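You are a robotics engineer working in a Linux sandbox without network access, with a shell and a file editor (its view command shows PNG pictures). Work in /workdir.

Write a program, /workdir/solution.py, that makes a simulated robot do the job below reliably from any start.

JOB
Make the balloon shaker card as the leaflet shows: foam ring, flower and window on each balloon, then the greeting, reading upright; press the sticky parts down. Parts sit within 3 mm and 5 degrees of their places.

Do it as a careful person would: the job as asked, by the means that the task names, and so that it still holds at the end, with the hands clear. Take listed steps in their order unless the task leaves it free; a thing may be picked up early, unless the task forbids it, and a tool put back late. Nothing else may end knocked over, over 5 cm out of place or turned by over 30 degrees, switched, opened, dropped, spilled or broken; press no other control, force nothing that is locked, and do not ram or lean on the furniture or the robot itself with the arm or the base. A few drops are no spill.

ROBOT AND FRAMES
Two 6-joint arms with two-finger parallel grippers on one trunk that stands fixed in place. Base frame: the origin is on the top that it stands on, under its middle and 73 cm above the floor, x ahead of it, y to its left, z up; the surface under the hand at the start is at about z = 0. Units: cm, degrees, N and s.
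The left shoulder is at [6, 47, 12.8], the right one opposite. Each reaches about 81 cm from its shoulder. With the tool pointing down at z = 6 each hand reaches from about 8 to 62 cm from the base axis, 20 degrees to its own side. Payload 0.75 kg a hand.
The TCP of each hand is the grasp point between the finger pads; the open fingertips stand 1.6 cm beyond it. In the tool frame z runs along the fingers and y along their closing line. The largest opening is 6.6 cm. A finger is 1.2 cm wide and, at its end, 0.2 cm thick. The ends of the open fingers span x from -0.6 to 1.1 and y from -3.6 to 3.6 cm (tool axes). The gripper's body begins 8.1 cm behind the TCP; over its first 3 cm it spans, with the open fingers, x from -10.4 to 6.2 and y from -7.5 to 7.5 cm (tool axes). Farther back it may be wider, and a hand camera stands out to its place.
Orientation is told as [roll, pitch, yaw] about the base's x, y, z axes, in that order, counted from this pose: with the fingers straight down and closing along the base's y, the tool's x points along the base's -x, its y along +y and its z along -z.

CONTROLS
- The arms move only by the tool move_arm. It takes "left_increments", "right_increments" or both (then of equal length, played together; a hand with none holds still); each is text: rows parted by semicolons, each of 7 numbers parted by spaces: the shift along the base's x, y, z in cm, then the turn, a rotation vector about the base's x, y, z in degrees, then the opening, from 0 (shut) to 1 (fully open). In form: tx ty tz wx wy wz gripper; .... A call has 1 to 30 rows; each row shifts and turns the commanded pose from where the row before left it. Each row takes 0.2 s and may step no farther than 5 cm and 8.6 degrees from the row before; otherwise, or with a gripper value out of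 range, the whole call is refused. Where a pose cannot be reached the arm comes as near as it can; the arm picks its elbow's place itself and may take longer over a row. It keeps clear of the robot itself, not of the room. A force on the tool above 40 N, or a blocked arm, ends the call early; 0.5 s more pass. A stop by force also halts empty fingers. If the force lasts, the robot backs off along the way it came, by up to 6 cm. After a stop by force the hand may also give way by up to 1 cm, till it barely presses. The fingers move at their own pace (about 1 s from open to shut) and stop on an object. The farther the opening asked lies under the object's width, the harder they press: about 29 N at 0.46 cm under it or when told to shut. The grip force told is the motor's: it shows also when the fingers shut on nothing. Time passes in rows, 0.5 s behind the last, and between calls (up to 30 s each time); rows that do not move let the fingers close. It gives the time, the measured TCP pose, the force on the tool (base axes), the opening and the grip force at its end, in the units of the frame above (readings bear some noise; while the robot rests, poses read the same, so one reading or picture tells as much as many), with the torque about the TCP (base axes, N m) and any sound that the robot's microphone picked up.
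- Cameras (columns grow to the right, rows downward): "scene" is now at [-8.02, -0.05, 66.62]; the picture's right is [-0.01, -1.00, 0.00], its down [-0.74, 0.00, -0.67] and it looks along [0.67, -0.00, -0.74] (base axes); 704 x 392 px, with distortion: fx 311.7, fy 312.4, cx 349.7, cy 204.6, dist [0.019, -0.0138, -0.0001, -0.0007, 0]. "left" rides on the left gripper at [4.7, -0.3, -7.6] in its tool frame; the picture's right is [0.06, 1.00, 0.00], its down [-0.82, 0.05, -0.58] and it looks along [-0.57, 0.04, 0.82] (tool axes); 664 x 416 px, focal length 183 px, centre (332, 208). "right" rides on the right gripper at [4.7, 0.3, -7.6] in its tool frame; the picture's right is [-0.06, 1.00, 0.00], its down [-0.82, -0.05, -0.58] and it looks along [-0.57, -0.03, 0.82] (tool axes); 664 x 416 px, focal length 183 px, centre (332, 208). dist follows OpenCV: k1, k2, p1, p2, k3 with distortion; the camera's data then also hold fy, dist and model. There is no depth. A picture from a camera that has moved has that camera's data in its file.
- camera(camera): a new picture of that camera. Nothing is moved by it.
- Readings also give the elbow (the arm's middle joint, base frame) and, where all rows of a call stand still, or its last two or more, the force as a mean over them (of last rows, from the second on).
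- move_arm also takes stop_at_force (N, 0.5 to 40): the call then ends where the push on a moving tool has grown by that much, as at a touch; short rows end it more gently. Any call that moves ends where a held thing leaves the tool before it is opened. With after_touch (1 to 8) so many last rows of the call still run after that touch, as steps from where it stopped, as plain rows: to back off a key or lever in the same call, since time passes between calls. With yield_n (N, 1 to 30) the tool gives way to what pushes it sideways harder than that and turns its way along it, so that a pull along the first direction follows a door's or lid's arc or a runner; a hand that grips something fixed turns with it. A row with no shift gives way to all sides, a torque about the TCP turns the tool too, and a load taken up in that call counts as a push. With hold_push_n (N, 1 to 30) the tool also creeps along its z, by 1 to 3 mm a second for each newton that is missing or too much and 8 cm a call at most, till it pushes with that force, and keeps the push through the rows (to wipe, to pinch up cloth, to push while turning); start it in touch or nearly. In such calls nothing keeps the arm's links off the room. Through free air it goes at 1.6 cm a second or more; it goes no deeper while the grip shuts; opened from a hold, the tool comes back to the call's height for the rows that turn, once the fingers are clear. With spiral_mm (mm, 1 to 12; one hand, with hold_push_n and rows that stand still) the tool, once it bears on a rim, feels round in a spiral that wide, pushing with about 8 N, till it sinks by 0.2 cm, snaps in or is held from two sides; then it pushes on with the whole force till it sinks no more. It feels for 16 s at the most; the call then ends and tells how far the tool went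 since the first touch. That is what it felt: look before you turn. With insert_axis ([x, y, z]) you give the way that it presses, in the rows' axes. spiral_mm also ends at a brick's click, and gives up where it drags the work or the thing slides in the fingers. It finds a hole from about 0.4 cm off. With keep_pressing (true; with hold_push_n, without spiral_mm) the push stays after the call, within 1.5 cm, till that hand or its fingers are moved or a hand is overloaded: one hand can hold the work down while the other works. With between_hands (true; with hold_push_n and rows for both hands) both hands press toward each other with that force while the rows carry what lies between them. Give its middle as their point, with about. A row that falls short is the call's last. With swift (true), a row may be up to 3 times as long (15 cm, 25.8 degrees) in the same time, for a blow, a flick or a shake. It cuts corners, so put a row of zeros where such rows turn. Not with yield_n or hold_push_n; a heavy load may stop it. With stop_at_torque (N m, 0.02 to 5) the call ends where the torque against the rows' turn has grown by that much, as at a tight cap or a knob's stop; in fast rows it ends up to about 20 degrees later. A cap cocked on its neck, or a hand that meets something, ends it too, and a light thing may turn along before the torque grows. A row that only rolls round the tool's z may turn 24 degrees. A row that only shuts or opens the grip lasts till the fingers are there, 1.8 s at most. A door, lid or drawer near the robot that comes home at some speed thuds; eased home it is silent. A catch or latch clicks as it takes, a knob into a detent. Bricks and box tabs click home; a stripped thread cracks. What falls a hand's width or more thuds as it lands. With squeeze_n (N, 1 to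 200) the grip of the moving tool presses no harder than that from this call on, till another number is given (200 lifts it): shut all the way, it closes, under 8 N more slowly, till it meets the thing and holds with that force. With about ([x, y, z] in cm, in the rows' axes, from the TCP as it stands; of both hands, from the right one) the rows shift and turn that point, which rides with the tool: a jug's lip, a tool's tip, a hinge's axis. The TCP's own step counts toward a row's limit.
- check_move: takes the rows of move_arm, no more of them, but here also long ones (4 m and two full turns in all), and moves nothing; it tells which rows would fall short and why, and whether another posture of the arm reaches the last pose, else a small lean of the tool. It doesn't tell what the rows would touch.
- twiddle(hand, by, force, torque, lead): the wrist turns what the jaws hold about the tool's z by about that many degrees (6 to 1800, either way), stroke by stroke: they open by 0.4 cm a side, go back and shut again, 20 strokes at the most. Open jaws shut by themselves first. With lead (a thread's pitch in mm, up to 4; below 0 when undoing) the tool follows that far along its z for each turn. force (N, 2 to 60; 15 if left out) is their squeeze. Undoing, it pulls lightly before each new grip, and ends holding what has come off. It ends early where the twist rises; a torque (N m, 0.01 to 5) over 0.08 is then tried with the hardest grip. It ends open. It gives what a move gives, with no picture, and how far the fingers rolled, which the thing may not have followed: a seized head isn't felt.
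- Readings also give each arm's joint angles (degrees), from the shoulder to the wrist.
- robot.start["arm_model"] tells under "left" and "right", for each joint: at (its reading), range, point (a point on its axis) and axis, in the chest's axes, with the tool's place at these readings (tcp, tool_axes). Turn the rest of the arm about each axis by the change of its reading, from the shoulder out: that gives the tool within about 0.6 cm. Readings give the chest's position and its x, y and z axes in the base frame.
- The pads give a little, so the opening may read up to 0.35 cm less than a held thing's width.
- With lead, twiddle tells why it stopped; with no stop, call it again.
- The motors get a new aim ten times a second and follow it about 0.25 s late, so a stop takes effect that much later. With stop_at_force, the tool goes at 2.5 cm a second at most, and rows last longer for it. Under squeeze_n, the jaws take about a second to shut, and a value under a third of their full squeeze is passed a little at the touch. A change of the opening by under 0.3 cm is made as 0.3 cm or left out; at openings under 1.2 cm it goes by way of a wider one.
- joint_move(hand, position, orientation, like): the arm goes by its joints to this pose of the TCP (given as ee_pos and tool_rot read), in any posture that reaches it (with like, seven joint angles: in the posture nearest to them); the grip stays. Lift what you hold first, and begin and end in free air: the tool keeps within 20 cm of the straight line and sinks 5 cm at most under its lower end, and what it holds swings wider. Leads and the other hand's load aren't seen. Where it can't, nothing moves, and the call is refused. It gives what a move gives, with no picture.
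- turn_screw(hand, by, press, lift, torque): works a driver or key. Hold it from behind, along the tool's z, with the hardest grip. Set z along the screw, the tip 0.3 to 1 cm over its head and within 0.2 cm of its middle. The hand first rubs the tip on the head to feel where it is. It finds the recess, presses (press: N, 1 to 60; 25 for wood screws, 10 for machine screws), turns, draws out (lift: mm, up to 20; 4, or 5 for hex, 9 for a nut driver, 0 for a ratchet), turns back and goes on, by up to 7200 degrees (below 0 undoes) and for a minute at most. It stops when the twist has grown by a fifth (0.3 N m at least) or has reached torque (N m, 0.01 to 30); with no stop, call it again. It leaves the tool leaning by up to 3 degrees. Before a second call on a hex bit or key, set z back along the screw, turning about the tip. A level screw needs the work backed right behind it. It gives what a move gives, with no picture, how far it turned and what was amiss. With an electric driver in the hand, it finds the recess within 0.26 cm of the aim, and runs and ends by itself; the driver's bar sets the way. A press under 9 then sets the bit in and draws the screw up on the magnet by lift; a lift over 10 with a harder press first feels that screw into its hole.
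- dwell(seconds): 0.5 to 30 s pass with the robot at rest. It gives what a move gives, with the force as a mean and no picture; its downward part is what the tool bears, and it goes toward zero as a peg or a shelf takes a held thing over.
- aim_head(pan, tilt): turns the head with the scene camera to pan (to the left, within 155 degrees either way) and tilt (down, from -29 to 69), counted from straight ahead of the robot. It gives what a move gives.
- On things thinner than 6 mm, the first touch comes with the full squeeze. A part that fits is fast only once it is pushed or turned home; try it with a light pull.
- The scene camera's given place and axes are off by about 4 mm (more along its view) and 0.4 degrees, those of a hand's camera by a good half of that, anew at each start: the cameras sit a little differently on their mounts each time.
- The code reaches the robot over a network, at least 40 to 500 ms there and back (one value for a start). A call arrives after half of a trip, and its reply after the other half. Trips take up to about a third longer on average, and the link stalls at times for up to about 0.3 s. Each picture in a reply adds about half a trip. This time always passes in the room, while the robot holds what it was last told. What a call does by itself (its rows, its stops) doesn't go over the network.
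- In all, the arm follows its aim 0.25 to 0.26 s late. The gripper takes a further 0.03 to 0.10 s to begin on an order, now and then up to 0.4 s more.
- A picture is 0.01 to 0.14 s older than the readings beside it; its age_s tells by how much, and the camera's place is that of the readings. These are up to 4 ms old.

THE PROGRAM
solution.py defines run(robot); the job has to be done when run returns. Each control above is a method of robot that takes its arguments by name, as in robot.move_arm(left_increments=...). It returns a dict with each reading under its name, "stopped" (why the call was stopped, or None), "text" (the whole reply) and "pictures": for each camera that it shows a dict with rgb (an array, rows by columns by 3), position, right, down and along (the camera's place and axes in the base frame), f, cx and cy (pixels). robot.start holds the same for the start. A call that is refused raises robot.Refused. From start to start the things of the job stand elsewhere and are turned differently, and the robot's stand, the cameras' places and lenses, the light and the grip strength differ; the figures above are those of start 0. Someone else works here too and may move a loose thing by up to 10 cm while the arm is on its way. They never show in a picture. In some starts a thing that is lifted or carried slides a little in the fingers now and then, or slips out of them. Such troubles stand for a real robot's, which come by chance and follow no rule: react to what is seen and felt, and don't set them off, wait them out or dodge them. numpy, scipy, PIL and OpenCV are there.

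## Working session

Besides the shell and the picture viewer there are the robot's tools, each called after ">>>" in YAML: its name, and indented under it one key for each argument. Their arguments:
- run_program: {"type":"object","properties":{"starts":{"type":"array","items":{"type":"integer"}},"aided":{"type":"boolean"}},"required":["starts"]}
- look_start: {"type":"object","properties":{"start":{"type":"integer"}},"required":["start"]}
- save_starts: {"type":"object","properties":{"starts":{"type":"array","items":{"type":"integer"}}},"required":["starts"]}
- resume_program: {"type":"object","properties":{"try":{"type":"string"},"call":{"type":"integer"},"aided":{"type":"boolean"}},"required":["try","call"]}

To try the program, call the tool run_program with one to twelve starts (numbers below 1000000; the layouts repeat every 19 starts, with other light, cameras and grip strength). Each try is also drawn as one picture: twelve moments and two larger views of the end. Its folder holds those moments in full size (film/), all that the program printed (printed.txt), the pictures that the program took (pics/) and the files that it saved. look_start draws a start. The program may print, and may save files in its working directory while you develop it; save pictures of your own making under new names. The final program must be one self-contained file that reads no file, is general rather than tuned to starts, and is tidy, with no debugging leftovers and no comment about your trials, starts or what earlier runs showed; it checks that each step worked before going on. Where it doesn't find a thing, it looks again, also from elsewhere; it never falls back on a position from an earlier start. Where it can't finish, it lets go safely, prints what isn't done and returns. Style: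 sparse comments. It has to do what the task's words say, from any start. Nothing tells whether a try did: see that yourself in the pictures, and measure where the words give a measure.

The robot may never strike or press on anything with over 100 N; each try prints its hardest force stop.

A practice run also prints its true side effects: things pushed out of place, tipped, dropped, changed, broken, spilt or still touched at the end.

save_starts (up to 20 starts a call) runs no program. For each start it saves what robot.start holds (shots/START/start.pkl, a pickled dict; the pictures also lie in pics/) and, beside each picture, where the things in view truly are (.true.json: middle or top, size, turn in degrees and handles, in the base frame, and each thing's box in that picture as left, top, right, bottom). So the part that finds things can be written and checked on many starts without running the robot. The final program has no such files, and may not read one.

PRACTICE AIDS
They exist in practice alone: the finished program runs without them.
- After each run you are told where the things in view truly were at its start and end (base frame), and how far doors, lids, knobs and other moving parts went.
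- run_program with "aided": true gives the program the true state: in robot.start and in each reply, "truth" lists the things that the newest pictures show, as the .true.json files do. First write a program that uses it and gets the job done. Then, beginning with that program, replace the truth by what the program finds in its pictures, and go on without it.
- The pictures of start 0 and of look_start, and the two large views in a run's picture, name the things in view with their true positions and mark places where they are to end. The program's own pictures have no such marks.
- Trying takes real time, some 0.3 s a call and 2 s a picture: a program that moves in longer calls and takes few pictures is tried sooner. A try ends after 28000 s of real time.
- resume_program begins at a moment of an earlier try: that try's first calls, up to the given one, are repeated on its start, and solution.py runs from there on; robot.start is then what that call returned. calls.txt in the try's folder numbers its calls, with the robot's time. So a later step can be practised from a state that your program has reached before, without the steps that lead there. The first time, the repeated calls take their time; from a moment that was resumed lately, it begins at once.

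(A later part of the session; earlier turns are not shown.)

View /tmp/m1.png

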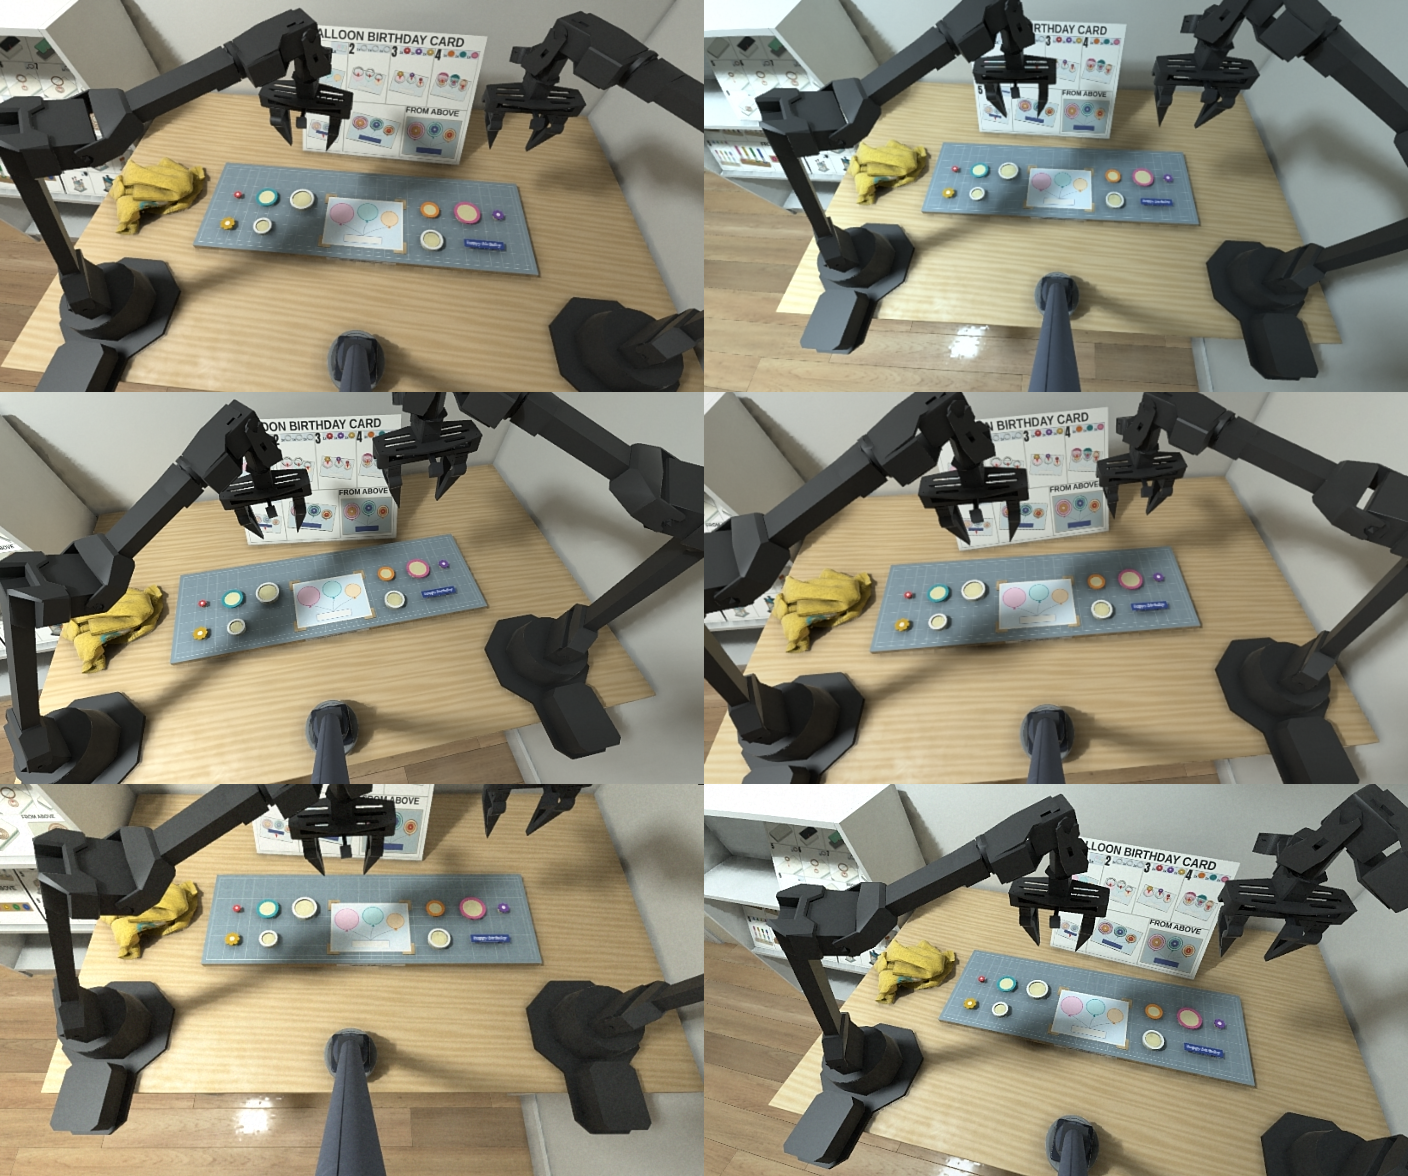

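>>> look_start:
  start: 3

```text
clock: 0.0
left_ee_pos: [39.64, 46.98, 24.91]
left_tool_rot: [0.1, 0.4, 0.0]
left_wrist_force: [0.3, 0.3, -0.1]
left_moment: [-0.02, 0.03, -0.01]
left_gripper_width: 6.6
left_finger_force: 0.0
left_joint angles: [0.1, -4.0, 0.0, 90.7, -0.1, 93.7, 0.0]
left_elbow: [9.82, 47.01, 43.09]
right_ee_pos: [36.69, -35.25, 25.28]
right_tool_rot: [-0.3, 0.4, 0.2]
right_wrist_force: [-1.3, 0.1, -0.7]
right_moment: [-0.04, -0.01, -0.01]
right_gripper_width: 6.6
right_finger_force: 0.1
right_joint angles: [21.0, -5.4, 0.0, 91.5, -0.1, 94.4, 20.8]
right_elbow: [8.9, -45.88, 43.21]
chest position: [0.0, -0.0, 12.8]
chest axes: [[1.0, 0.0004, 0.0], [-0.0004, 1.0, 0.0], [0.0, 0.0, 1.0]]
head pan, tilt: [2.4, 62.3]
pictures: runs/002_start3/pics/000_scene.png, runs/002_start3/pics/000_right.png, runs/002_start3/pics/000_left.png
```

View /workdir/runs/002_start3/pics/000_scene.png

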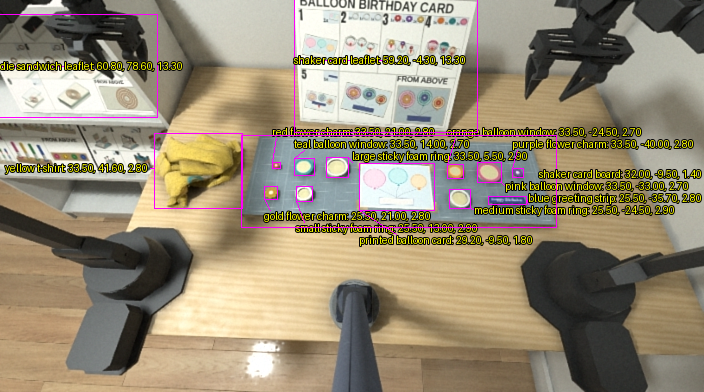

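```bash
mkdir -p /workdir/dev; cd /workdir; cat > solution.py <<'EOF'
import numpy as np, pickle
from scipy.spatial.transform import Rotation as Rot
R0=np.diag([-1.,1,-1])
def rmat(rpy): return Rot.from_euler('xyz',rpy,degrees=True).as_matrix()@R0
def run(robot):
    s=robot.start
    cmd={h:[np.array(s[h+'_ee_pos'],float),rmat(s[h+'_tool_rot'])] for h in('left','right')}
    log=[]
    def go(h,p,rpy,g=1,step=3.0,hold=2,**kw):
        p=np.array(p,float);R=rmat(rpy)
        d=p-cmd[h][0]; w=Rot.from_matrix(R@cmd[h][1].T).as_rotvec(degrees=True)
        n=int(max(1,np.ceil(np.linalg.norm(d)/step),np.ceil(np.linalg.norm(w)/7)))
        rows=[list(d/n)+list(w/n)+[g]]*n+[[0]*6+[g]]*hold
        r=robot.move_arm(**{h+'_increments':';'.join(' '.join('%.4f'%v for v in x) for x in rows)},**kw)
        cmd[h]=[p,R]
        print(h,'cmd',p,rpy,'->',r[h+'_ee_pos'],r[h+'_tool_rot'],r[h+'_wrist_force'],r['stopped'],list(r['pictures']),r['clock'])
        log.append(r)
        return r
    r=go('left',[39,25,25],[0,0,0]); print(r['text']); print(r.keys())
    go('right',[38,-10,20],[0,-45,0])
    go('right',[44,-12,14],[0,-45,0])
    go('right',[44,0,14],[0,-45,0])
    go('right',[44,-12,23],[0,-45,0])
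    go('right',[44,-4,23],[0,-45,0])
    go('right',[44,4,23],[0,-45,0])
    go('right',[35,-9.5,15],[0,0,0])
    go('right',[31,-9.5,9],[0,0,0])
    go('right',[25.5,-24.5,9],[0,0,0])
    go('right',[25.5,-35.7,9],[0,0,0])
    go('right',[33.5,-33,9],[0,0,0])
    go('right',[33.5,-40,9],[0,0,0])
    go('right',[38,-36,9],[0,-45,0])
    go('right',[38,-36,25],[0,0,0])
    go('left',[33.5,21,9],[0,0,0])
    go('left',[25.5,21,9],[0,0,0])
    go('left',[25.5,13,9],[0,0,0])
    go('left',[33.5,5.5,9],[0,0,0])
    go('left',[30,14,8],[0,-45,0])
    r=robot.camera(camera='scene'); print(r['text'], r.keys())
    r=robot.aim_head(pan=-3,tilt=40); print(r['text'], r.keys())
    pickle.dump(log,open('log.pkl','wb'))
EOF
```

```text
(no output)
```

>>> run_program:
  starts: [3]
  aided: true

```text
start 3: the program ran to its end; ended at 41 s after 22 calls; force stops 0; side effects: none; picture: runs/003_start3/film.png
truly, at the start (base frame, cm): large sticky foam ring middle [33.5, 5.5, 2.9], turned -90.0 degrees; gold flower charm middle [25.5, 21.0, 2.8], turned -90.0 degrees; pink balloon window middle [33.5, -33.0, 2.7], turned -90.0 degrees; medium sticky foam ring middle [25.5, -24.5, 2.9], turned -90.0 degrees; purple flower charm middle [33.5, -40.0, 2.8], turned -90.0 degrees; teal balloon window middle [33.5, 14.0, 2.7], turned -90.0 degrees; small sticky foam ring middle [25.5, 13.0, 2.9], turned -90.0 degrees; red flower charm middle [33.5, 21.0, 2.8], turned -90.0 degrees; orange balloon window middle [33.5, -24.5, 2.7], turned -90.0 degrees; blue greeting strip middle [25.5, -35.7, 2.8], turned -90.0 degrees; yellow t-shirt middle [33.5, 41.6, 2.8], its own corners (two of the hem, then the upper outer ends) [[39.8, 39.8, 0.2], [36.9, 48.5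, 0.2], [33.9, 51.2, 0.1], [37.9, 33.4, 0.1]], the middle of its top edge [23.5, 43.7, 0.2], 21% lying open; printed balloon card middle [29.2, -9.5, 1.8], turned -90.0 degrees; shaker card board middle [32.0, -9.5, 1.4], turned -90.0 degrees; die sandwich leaflet middle [60.8, 78.6, 13.3], turned -90.0 degrees; shaker card leaflet middle [59.2, -4.3, 13.3], turned -93.0 degrees
truly, at the end (base frame, cm): large sticky foam ring middle [33.5, 5.5, 2.9], turned -90.0 degrees; pink balloon window middle [33.5, -33.0, 2.7], turned -90.0 degrees; medium sticky foam ring middle [25.5, -24.5, 2.9], turned -90.0 degrees; purple flower charm middle [33.5, -40.0, 2.8], turned -90.0 degrees; teal balloon window middle [33.5, 14.0, 2.7], turned -90.0 degrees; small sticky foam ring middle [25.5, 13.0, 2.9], turned -90.0 degrees; red flower charm middle [33.5, 21.0, 2.8], turned -90.0 degrees; orange balloon window middle [33.5, -24.5, 2.7], turned -90.0 degrees; blue greeting strip middle [25.5, -35.7, 2.8], turned -90.0 degrees; printed balloon card middle [29.2, -9.5, 1.8], turned -90.0 degrees; shaker card board middle [32.0, -9.5, 1.4], turned -90.0 degrees; yellow t-shirt middle [33.5, 41.6, 2.8], its own corners (two of the hem, then the upper outer ends) [[39.8, 39.8, 0.2], [36.9, 48.5, 0.2], [33.9, 51.2, 0.1], [37.9, 33.4, 0.1]], the middle of its top edge [23.5, 43.7, 0.2], 21% lying open; shaker card leaflet middle [59.2, -4.3, 13.3], turned -93.0 degrees
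ht cmd [31.  -9.5  9. ] [0, 0, 0] -> [30.86, -10.54, 7.62] [-1.6, 0.5, 0.0] [9.5, 13.2, 0.4] None [] 17.9
right cmd [ 25.5 -24.5   9. ] [0, 0, 0] -> [25.39, -25.11, 8.64] [-0.9, 0.2, 0.1] [6.7, 10.0, -0.7] None [] 20.1
right cmd [ 25.5 -35.7   9. ] [0, 0, 0] -> [25.21, -36.3, 9.06] [-0.1, 0.0, 0.0] [7.6, 6.2, -3.4] None [] 21.9
right cmd [ 33.5 -33.    9. ] [0, 0, 0] -> [32.71, -34.06, 9.04] [0.1, -0.3, 0.0] [-9.2, -3.4, -0.8] None [] 23.5
right cmd [ 33.5 -40.    9. ] [0, 0, 0] -> [33.28, -41.03, 8.67] [0.0, 0.7, 0.1] [11.6, 3.0, -0.8] None [] 25.1
right cmd [ 38. -36.   9.] [0, -45, 0] -> [37.85, -36.84, 9.42] [0.3, -45.8, -0.4] [2.7, 1.3, 2.6] None [] 27.5
right cmd [ 38. -36.  25.] [0, 0, 0] -> [37.71, -36.79, 24.99] [0.1, -0.5, 0.0] [-10.6, -2.4, -8.2] None [] 29.9
left cmd [33.5 21.   9. ] [0, 0, 0] -> [33.39, 21.27, 9.58] [0.1, -0.7, 0.0] [1.3, -0.1, 5.7] None [] 32.1
left cmd [25.5 21.   9. ] [0, 0, 0] -> [25.5, 21.2, 8.52] [1.6, 0.4, 0.1] [8.6, -9.0, -0.5] None [] 33.8
left cmd [25.5 13.   9. ] [0, 0, 0] -> [25.34, 13.16, 9.36] [0.5, -0.6, 0.1] [-4.8, 10.2, -2.1] None [] 35.4
left cmd [33.5  5.5  9. ] [0, 0, 0] -> [33.34, 5.57, 8.91] [0.7, -0.5, 0.0] [-8.8, 13.2, -2.3] None [] 37.1
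left cmd [30. 14.  8.] [0, -45, 0] -> [29.97, 14.03, 7.19] [2.6, -44.7, -1.7] [4.4, -9.9, -5.6] None [] 39.6
taken dict_keys(['stopped', 'text', 'taken', 'truth', 'pictures'])
clock: 41.1
left_ee_pos: [29.96, 14.05, 7.2]
left_tool_rot: [2.6, -44.7, -1.7]
left_wrist_force: [4.0, -9.3, -5.3]
left_moment: [-0.2, 0.18, -0.11]
left_gripper_width: 6.6
left_finger_force: 0.0
left_joint angles: [73.5, 12.1, 0.0, 118.5, -58.1, 53.4, 111.0]
left_elbow: [9.38, 35.39, 40.9]
right_ee_pos: [37.81, -36.79, 25.09]
right_tool_rot: [0.2, -0.6, 0.0]
right_wrist_force: [-5.7, -0.9, -3.3]
right_moment: [0.03, -0.16, -0.04]
right_gripper_width: 6.6
right_finger_force: 0.0
right_joint angles: [17.8, -5.1, 0.0, 91.6, 0.0, 93.0, 17.8]
right_elbow: [9.09, -46.0, 43.19]
chest position: [0.0, -0.0, 12.8]
chest axes: [[1.0, 0.0, 0.0], [0.0, 1.0, 0.0], [0.0, 0.0, 1.0]]
head pan, tilt: [-3.0, 40.0] dict_keys(['stopped', 'text', 'clock', 'left_ee_pos', 'left_tool_rot', 'left_wrist_force', 'left_moment', 'left_gripper_width', 'left_finger_force', 'left_joint angles', 'left_elbow', 'right_ee_pos', 'right_tool_rot', 'right_wrist_force', 'right_moment', 'right_gripper_width', 'right_finger_force', 'right_joint angles', 'right_elbow', 'chest position', 'chest axes', 'head pan, tilt', 'truth', 'pictures'])
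```

```bash
cd /workdir/runs/003_start3; ls -R . | head -40; cat printed.txt | head -50; cat calls.txt | cut -c1-200 | head
```

```text
.:
calls.txt
film
film.png
log.pkl
pics
printed.txt
solution.py

./film:
00_0s.png
01_5s.png
02_11s.png
03_11s.png
04_16s.png
05_22s.png
06_27s.png
07_34s.png
08_40s.png
09_40s.png
10_40s.png
11_41s.png

./pics:
000_left.json
000_left.png
000_right.json
000_right.png
000_scene.json
000_scene.png
028_scene.json
028_scene.png
left cmd [39. 25. 25.] [0, 0, 0] -> [38.76, 25.05, 24.86] [0.3, -0.4, 0.0] [-9.7, 8.6, -7.5] None [] 2.6
clock: 2.6
left_ee_pos: [38.76, 25.05, 24.86]
left_tool_rot: [0.3, -0.4, 0.0]
left_wrist_force: [-9.7, 8.6, -7.5]
left_mean force: [-9.62, 6.61, -6.66]
left_moment: [-0.22, -0.23, 0.03]
left_gripper_width: 6.6
left_finger_force: 0.0
left_joint angles: [34.1, 6.9, 0.0, 77.4, -0.5, 95.5, 34.0]
left_elbow: [13.9, 41.72, 41.89]
right_ee_pos: [36.68, -35.26, 25.27]
right_tool_rot: [-0.2, 0.4, 0.2]
right_wrist_force: [1.2, 1.8, 2.1]
right_mean force: [0.93, 0.99, 1.65]
right_moment: [-0.14, 0.21, -0.01]
right_gripper_width: 6.6
right_finger_force: 0.1
right_joint angles: [21.0, -5.4, 0.0, 91.6, -0.1, 94.4, 20.8]
right_elbow: [8.9, -45.88, 43.21]
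left joints allow a turn about the tool's z of: [200.0, -140.0]
chest position: [0.0, -0.0, 12.8]
chest axes: [[1.0, 0.0, 0.0], [0.0, 1.0, 0.0], [0.0, 0.0, 1.0]]
head pan, tilt: [2.4, 62.3]
dict_keys(['stopped', 'text', 'clock', 'left_ee_pos', 'left_tool_rot', 'left_wrist_force', 'left_mean force', 'left_moment', 'left_gripper_width', 'left_finger_force', 'left_joint angles', 'left_elbow', 'right_ee_pos', 'right_tool_rot', 'right_wrist_force', 'right_mean force', 'right_moment', 'right_gripper_width', 'right_finger_force', 'right_joint angles', 'right_elbow', "left joints allow a turn about the tool's z of", 'chest position', 'chest axes', 'head pan, tilt', 'truth', 'pictures'])
right cmd [ 38. -10.  20.] [0, -45, 0] -> [37.88, -10.43, 20.03] [-0.7, -44.9, 0.5] [-5.4, -11.2, -1.9] None [] 5.4
right cmd [ 44. -12.  14.] [0, -45, 0] -> [43.8, -11.96, 14.47] [0.0, -45.6, 0.2] [0.3, 2.3, 4.5] None [] 7.0
right cmd [44.  0. 14.] [0, -45, 0] -> [44.2, -0.09, 13.48] [-0.7, -45.4, 0.6] [-8.4, -18.1, -3.2] None [] 8.8
right cmd [ 44. -12.  23.] [0, -45, 0] -> [44.02, -11.54, 20.96] [-2.6, -44.4, 1.9] [7.8, 15.1, 2.7] None [] 10.9
right cmd [44. -4. 23.] [0, -45, 0] -> [44.07, -4.12, 22.47] [-0.7, -45.4, 0.6] [-7.1, -15.8, -6.0] None [] 12.5
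right cmd [44.  4. 23.] [0, -45, 0] -> [44.22, 3.22, 22.73] [-0.2, -45.7, 0.2] [-3.0, -7.2, 0.5] None [] 13.8
right cmd [35.  -9.5 15. ] [0, 0, 0] -> [34.91, -10.21, 13.2] [-1.5, 0.5, 0.0] [10.8, 14.8, 1.3] None [] 16.3
right cmd [31.  -9.5  9. ] [0, 0, 0] -> [30.86, -10.54, 7.62] [-1.6, 0.5, 0.0] [9.5, 13.2, 0.4] None [] 17.9
right cmd [ 25.5 -24.5   9. ] [0, 0, 0] -> [25.39, -25.11, 8.64] [-0.9, 0.2, 0.1] [6.7, 10.0, -0.7] None [] 20.1
right cmd [ 25.5 -35.7   9. ] [0, 0, 0] -> [25.21, -36.3, 9.06] [-0.1, 0.0, 0.0] [7.6, 6.2, -3.4] None [] 21.9
right cmd [ 33.5 -33.    9. ] [0, 0, 0] -> [32.71, -34.06, 9.04] [0.1, -0.3, 0.0] [-9.2, -3.4, -0.8] None [] 23.5
right cmd [ 33.5 -40.    9. ] [0, 0, 0] -> [33.28, -41.03, 8.67] [0.0, 0.7, 0.1] [11.6, 3.0, -0.8] None [] 25.1
right cmd [ 38. -36.   9.] [0, -45, 0] -> [37.85, -36.84, 9.42] [0.3, -45.8, -0.4] [2.7, 1.3, 2.6] None [] 27.5
right cmd [ 38. -36.  25.] [0, 0, 0] -> [37.71, -36.79, 24.99] [0.1, -0.5, 0.0] [-10.6, -2.4, -8.2] None [] 29.9
left cmd [33.5 21.   9. ] [0, 0, 0] -> [33.39, 21.27, 9.58] [0.1, -0.7, 0.0] [1.3, -0.1, 5.7] None [] 32.1
left cmd [25.5 21.   9. ] [0, 0, 0] -> [25.5, 21.2, 8.52] [1.6, 0.4, 0.1] [8.6, -9.0, -0.5] None [] 33.8
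left cmd [25.5 13.   9. ] [0, 0, 0] -> [25.34, 13.16, 9.36] [0.5, -0.6, 0.1] [-4.8, 10.2, -2.1] None [] 35.4
left cmd [33.5  5.5  9. ] [0, 0, 0] -> [33.34, 5.57, 8.91] [0.7, -0.5, 0.0] [-8.8, 13.2, -2.3] None [] 37.1
left cmd [30. 14.  8.] [0, -45, 0] -> [29.97, 14.03, 7.19] [2.6, -44.7, -1.7] [4.4, -9.9, -5.6] None [] 39.6
taken dict_keys(['stopped', 'text', 'taken', 'truth', 'pictures'])
clock: 41.1
left_ee_pos: [29.96, 14.05, 7.2]
left_tool_rot: [2.6, -44.7, -1.7]
left_wrist_force: [4.0, -9.3, -5.3]
left_moment: [-0.2, 0.18, -0.11]
1 2.6 s move_arm
2 5.4 s move_arm
3 7.0 s move_arm
4 8.8 s move_arm
5 10.9 s move_arm
6 12.5 s move_arm
7 13.8 s move_arm
8 16.3 s move_arm
9 17.9 s move_arm
10 20.1 s move_arm
```

View /workdir/runs/003_start3/film.png

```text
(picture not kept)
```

```bash
cd /workdir; python3 - <<'EOF'
s=open('solution.py').read()
s=s.replace("        log.append(r)\n","        c=robot.camera(camera=h); log.append((r,c))\n")
s=s.replace("r=robot.camera(camera='scene'); print(r['text'], r.keys())","r=robot.camera(camera='scene'); print(r['text'], r.keys(), r['truth'])")
open('solution.py','w').write(s)
EOF
```

```text
(no output)
```

>>> run_program:
  starts: [3]
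  aided: true

```text
start 3: the program ran to its end; ended at 44 s after 42 calls; force stops 0; side effects: none; picture: runs/004_start3/film.png
truly, at the start (base frame, cm): large sticky foam ring middle [33.5, 5.5, 2.9], turned -90.0 degrees; gold flower charm middle [25.5, 21.0, 2.8], turned -90.0 degrees; pink balloon window middle [33.5, -33.0, 2.7], turned -90.0 degrees; medium sticky foam ring middle [25.5, -24.5, 2.9], turned -90.0 degrees; purple flower charm middle [33.5, -40.0, 2.8], turned -90.0 degrees; teal balloon window middle [33.5, 14.0, 2.7], turned -90.0 degrees; small sticky foam ring middle [25.5, 13.0, 2.9], turned -90.0 degrees; red flower charm middle [33.5, 21.0, 2.8], turned -90.0 degrees; orange balloon window middle [33.5, -24.5, 2.7], turned -90.0 degrees; blue greeting strip middle [25.5, -35.7, 2.8], turned -90.0 degrees; yellow t-shirt middle [33.5, 41.6, 2.8], its own corners (two of the hem, then the upper outer ends) [[39.8, 39.8, 0.2], [36.9, 48.5, 0.2], [33.9, 51.2, 0.1], [37.9, 33.4, 0.1]], the middle of its top edge [23.5, 43.7, 0.2], 21% lying open; printed balloon card middle [29.2, -9.5, 1.8], turned -90.0 degrees; shaker card board middle [32.0, -9.5, 1.4], turned -90.0 degrees; die sandwich leaflet middle [60.8, 78.6, 13.3], turned -90.0 degrees; shaker card leaflet middle [59.2, -4.3, 13.3], turned -93.0 degrees
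truly, at the end (base frame, cm): large sticky foam ring middle [33.5, 5.5, 2.9], turned -90.0 degrees; gold flower charm middle [25.5, 21.0, 2.8], turned -90.0 degrees; pink balloon window middle [33.5, -33.0, 2.7], turned -90.0 degrees; medium sticky foam ring middle [25.5, -24.5, 2.9], turned -90.0 degrees; purple flower charm middle [33.5, -40.0, 2.8], turned -90.0 degrees; teal balloon window middle [33.5, 14.0, 2.7], turned -90.0 degrees; small sticky foam ring middle [25.5, 13.0, 2.9], turned -90.0 degrees; red flower charm middle [33.5, 21.0, 2.8], turned -90.0 degrees; orange balloon window middle [33.5, -24.5, 2.7], turned -90.0 degrees; blue greeting strip middle [25.5, -35.7, 2.8], turned -90.0 degrees; printed balloon card middle [29.2, -9.5, 1.8], turned -90.0 degrees; shaker card board middle [32.0, -9.5, 1.4], turned -90.0 degrees; yellow t-shirt middle [33.5, 41.6, 2.8], its own corners (two of the hem, then the upper outer ends) [[39.8, 39.8, 0.2], [36.9, 48.5, 0.2], [33.9, 51.2, 0.1], [37.9, 33.4, 0.1]], the middle of its top edge [23.5, 43.7, 0.2], 21% lying open; shaker card leaflet middle [59.2, -4.3, 13.3], turned -93.0 degrees
', 'centre': [33.5, 14.0, 2.7], 'size': [5.0, 5.0, 0.1], 'yaw': -90.0, 'tilt': 0, 'foot_top_z': [2.6, 2.7]}, {'name': 'small sticky foam ring', 'centre': [25.5, 13.0, 2.9], 'size': [4.0, 4.0, 0.5], 'yaw': -90.0, 'tilt': 0, 'foot_top_z': [2.6, 3.1]}, {'name': 'red flower charm', 'centre': [33.5, 21.0, 2.8], 'size': [1.8, 1.8, 0.3], 'yaw': -90.0, 'tilt': 0, 'foot_top_z': [2.6, 2.9]}, {'name': 'orange balloon window', 'centre': [33.5, -24.5, 2.7], 'size': [4.2, 4.2, 0.1], 'yaw': -90.0, 'tilt': 0, 'foot_top_z': [2.6, 2.7]}, {'name': 'blue greeting strip', 'centre': [25.5, -35.7, 2.8], 'size': [8.4, 1.8, 0.3], 'yaw': -90.0, 'tilt':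 0, 'foot_top_z': [2.6, 2.9]}, {'name': 'printed balloon card', 'centre': [29.2, -9.5, 1.8], 'size': [17.8, 12.7, 0.1], 'yaw': -90.0, 'tilt': 0, 'foot_top_z': [1.7, 1.8]}, {'name': 'shaker card board', 'centre': [32.0, -9.5, 1.4], 'size': [74.0, 24.0, 2.8], 'yaw': -90.0, 'tilt': 0, 'foot_top_z': [0.0, 2.8]}, {'name': 'yellow t-shirt', 'centre': [33.5, 41.6, 2.8], 'corners': [[21.8, 46.4, 0.7], [33.0, 31.6, 3.8], [42.6, 33.8, 1.3], [35.0, 52.7, 1.1]], 'top_z': 7.3, 'own_corners': [[39.8, 39.8, 0.2], [36.9, 48.5, 0.2], [33.9, 51.2, 0.1], [37.9, 33.4, 0.1]], 'lies_open': 0.21, 'neck': [23.5, 43.7, 0.2]}, {'name': 'shaker card leaflet', 'centre': [59.2, -4.3, 13.3], 'size': [42.0, 19.3, 26.5], 'yaw': -93.0, 'tilt': 0, 'foot_top_z': [0.0, 26.5]}]
clock: 43.7
left_ee_pos: [29.94, 14.11, 7.12]
left_tool_rot: [2.5, -44.9, -1.7]
left_wrist_force: [4.7, -9.1, -6.0]
left_moment: [-0.19, 0.16, -0.1]
left_gripper_width: 6.6
left_finger_force: 0.1
left_joint angles: [73.6, 12.1, 0.0, 118.8, -58.4, 53.3, 111.5]
left_elbow: [9.4, 35.4, 40.89]
right_ee_pos: [37.78, -36.77, 25.08]
right_tool_rot: [0.1, -0.5, 0.1]
right_wrist_force: [-5.0, -1.4, -3.3]
right_moment: [-0.02, -0.17, -0.04]
right_gripper_width: 6.6
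right_finger_force: 0.1
right_joint angles: [17.8, -5.1, 0.0, 91.5, 0.0, 93.1, 17.6]
right_elbow: [9.1, -46.0, 43.21]
chest position: [0.0, -0.0, 12.8]
chest axes: [[1.0, 0.0, 0.0], [0.0, 1.0, 0.0], [0.0, 0.0, 1.0]]
head pan, tilt: [-3.0, 40.1] dict_keys(['stopped', 'text', 'clock', 'left_ee_pos', 'left_tool_rot', 'left_wrist_force', 'left_moment', 'left_gripper_width', 'left_finger_force', 'left_joint angles', 'left_elbow', 'right_ee_pos', 'right_tool_rot', 'right_wrist_force', 'right_moment', 'right_gripper_width', 'right_finger_force', 'right_joint angles', 'right_elbow', 'chest position', 'chest axes', 'head pan, tilt', 'truth', 'pictures'])
```

```bash
cd /workdir/runs/004_start3; ls pics | grep png | tr '\n' ' '; cat > /workdir/dev/mont.py <<'EOF'
import sys,cv2,numpy as np
# mont.py out cols scale files...
out,cols,sc=sys.argv[1],int(sys.argv[2]),float(sys.argv[3])
ims=[]
for f in sys.argv[4:]:
    rot=f.endswith(':r'); f=f[:-2] if rot else f
    im=cv2.imread(f)
    if rot: im=im[::-1,::-1].copy()
    im=cv2.resize(im,None,fx=sc,fy=sc,interpolation=cv2.INTER_CUBIC if sc>1 else cv2.INTER_AREA)
    cv2.putText(im,f.split('/')[-1],(4,14),0,0.45,(0,255,255),1)
    ims.append(im)
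H=max(i.shape[0] for i in ims);W=max(i.shape[1] for i in ims)
ims=[cv2.copyMakeBorder(i,0,H-i.shape[0],0,W-i.shape[1],0) for i in ims]
while len(ims)%cols: ims.append(ims[0]*0)
cv2.imwrite(out,np.vstack([np.hstack(ims[i:i+cols]) for i in range(0,len(ims),cols)]))
EOF
F=($(ls pics/*.png | tail -n +4)); python3 /workdir/dev/mont.py /tmp/a.png 2 1 ${F[1]}:r ${F[2]}:r ${F[3]}:r ${F[4]}:r ${F[5]}:r ${F[6]}:r;  python3 /workdir/dev/mont.py /tmp/b.png 2 1 ${F[@]:7:8};  python3 /workdir/dev/mont.py /tmp/c.png 2 1 ${F[@]:15:6}
```

```text
000_left.png 000_right.png 000_scene.png 002_left.png 005_right.png 007_right.png 009_right.png 012_right.png 014_right.png 016_right.png 019_right.png 021_right.png 023_right.png 026_right.png 028_right.png 030_right.png 033_right.png 035_right.png 037_left.png 040_left.png 042_left.png 045_left.png 047_left.png 048_scene.png 
```

View /tmp/a.png

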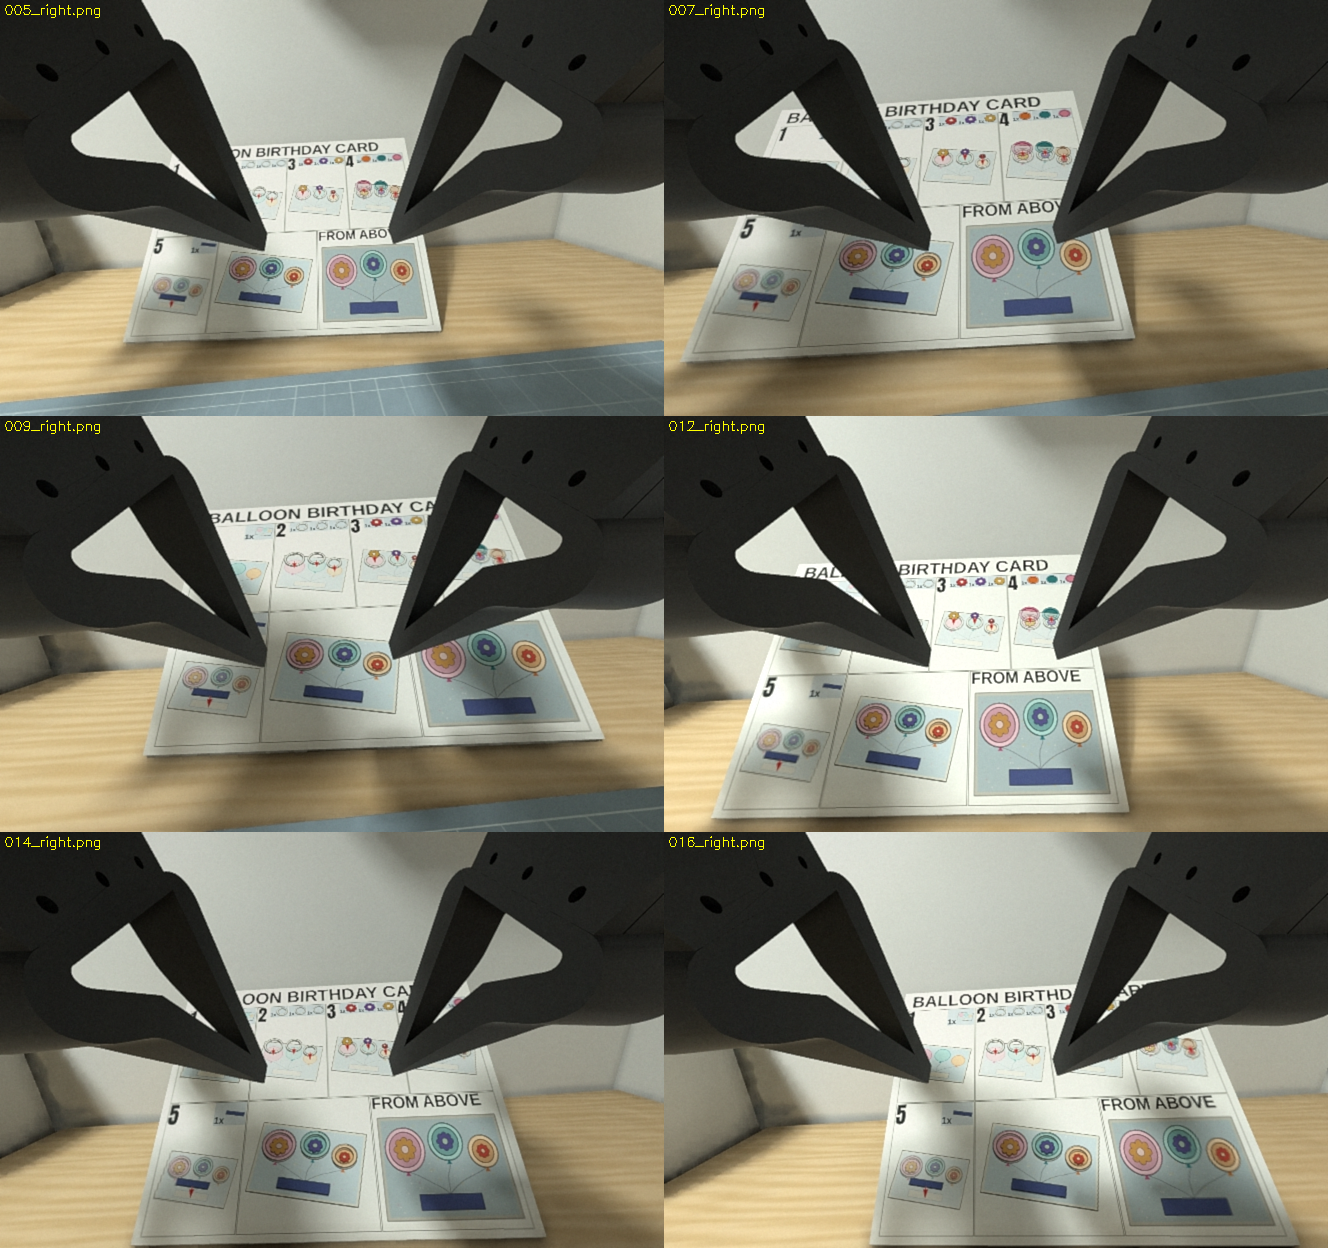

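View /tmp/b.png

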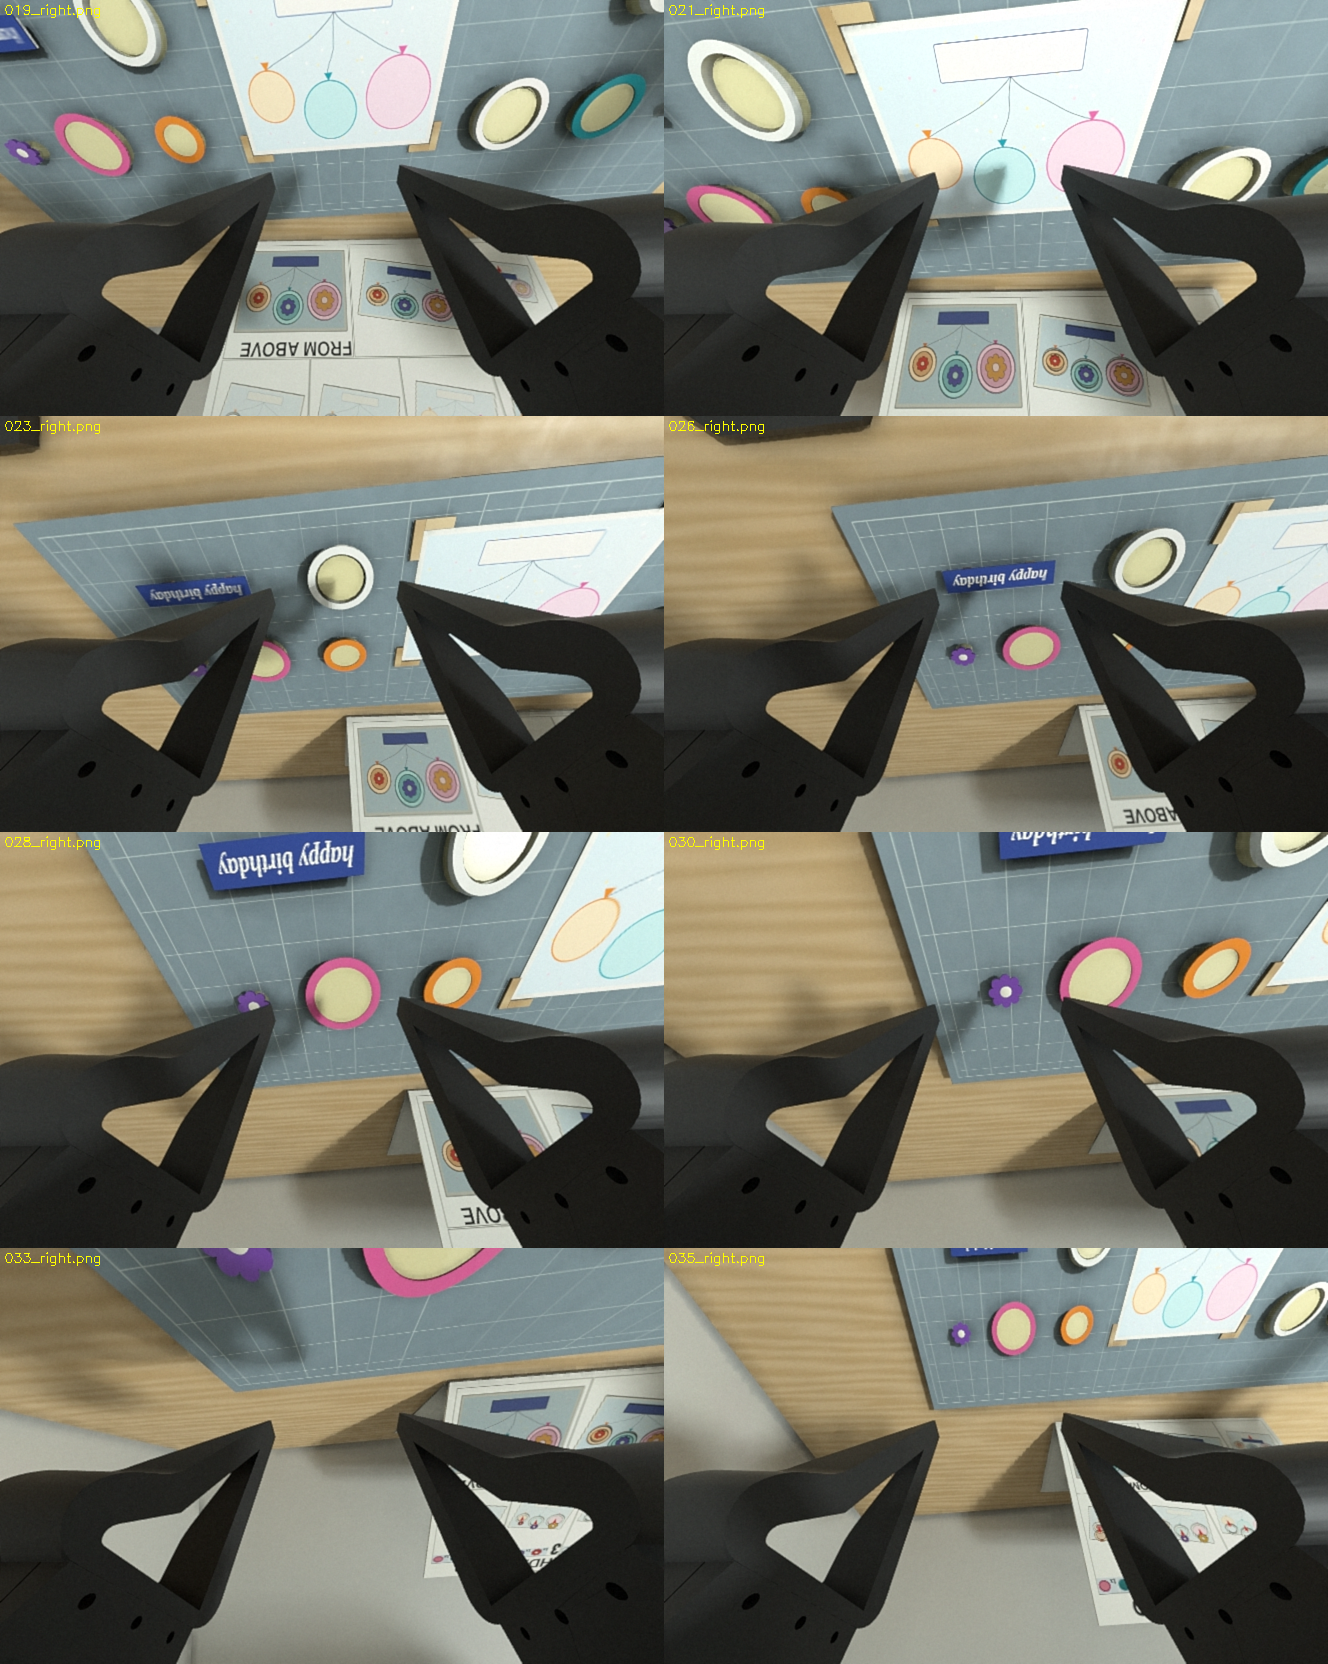

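View /tmp/c.png

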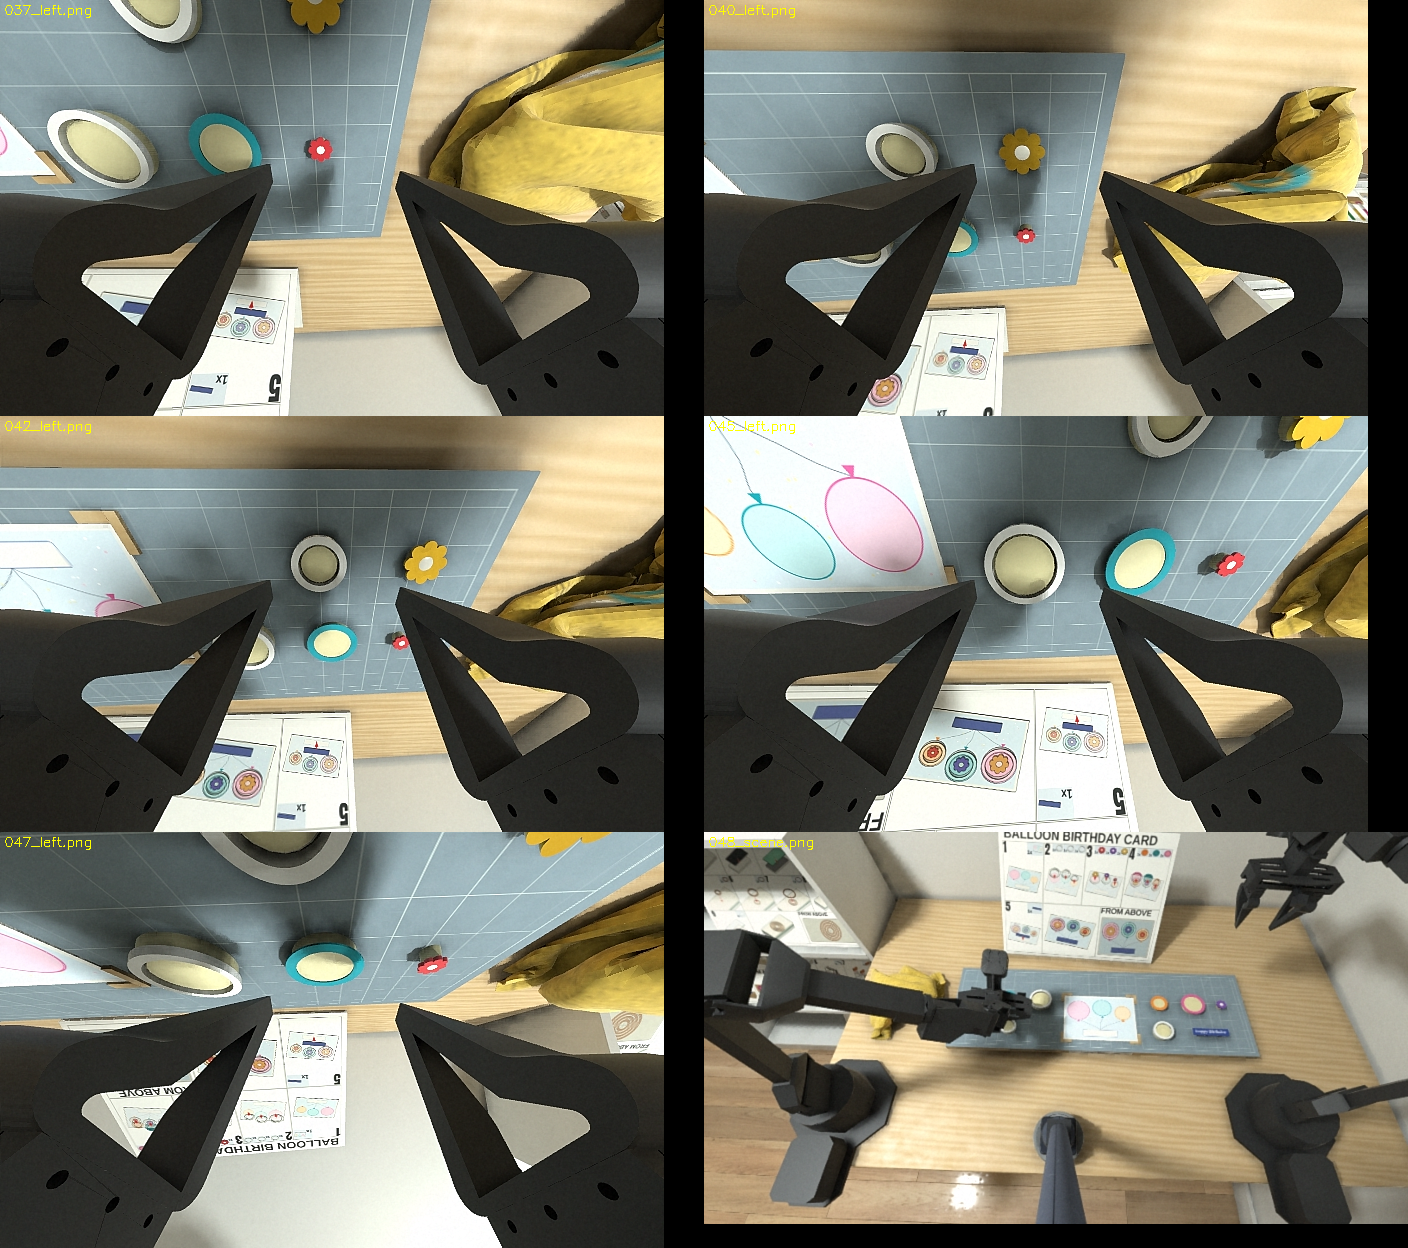

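```bash
cd /workdir/runs/004_start3/pics; python3 - <<'EOF'
import cv2,numpy as np
a=cv2.imread('014_right.png')[::-1,::-1][250:416,130:550]
b=cv2.imread('021_right.png')[::-1,::-1][0:130,100:450]
c=cv2.imread('009_right.png')[::-1,::-1][80:200,200:460]
ims=[cv2.resize(x,(1400,int(1400*x.shape[0]/x.shape[1])),interpolation=cv2.INTER_CUBIC) for x in (a,b,c)]
cv2.imwrite('/tmp/a.png',np.vstack(ims))
a=cv2.imread('047_left.png')[0:200,100:560]
b=cv2.imread('021_right.png')[0:230,0:560]
ims=[cv2.resize(x,(1400,int(1400*x.shape[0]/x.shape[1])),interpolation=cv2.INTER_CUBIC) for x in (a,b)]
cv2.imwrite('/tmp/b.png',np.vstack(ims))
EOF
```

```text
(no output)
```

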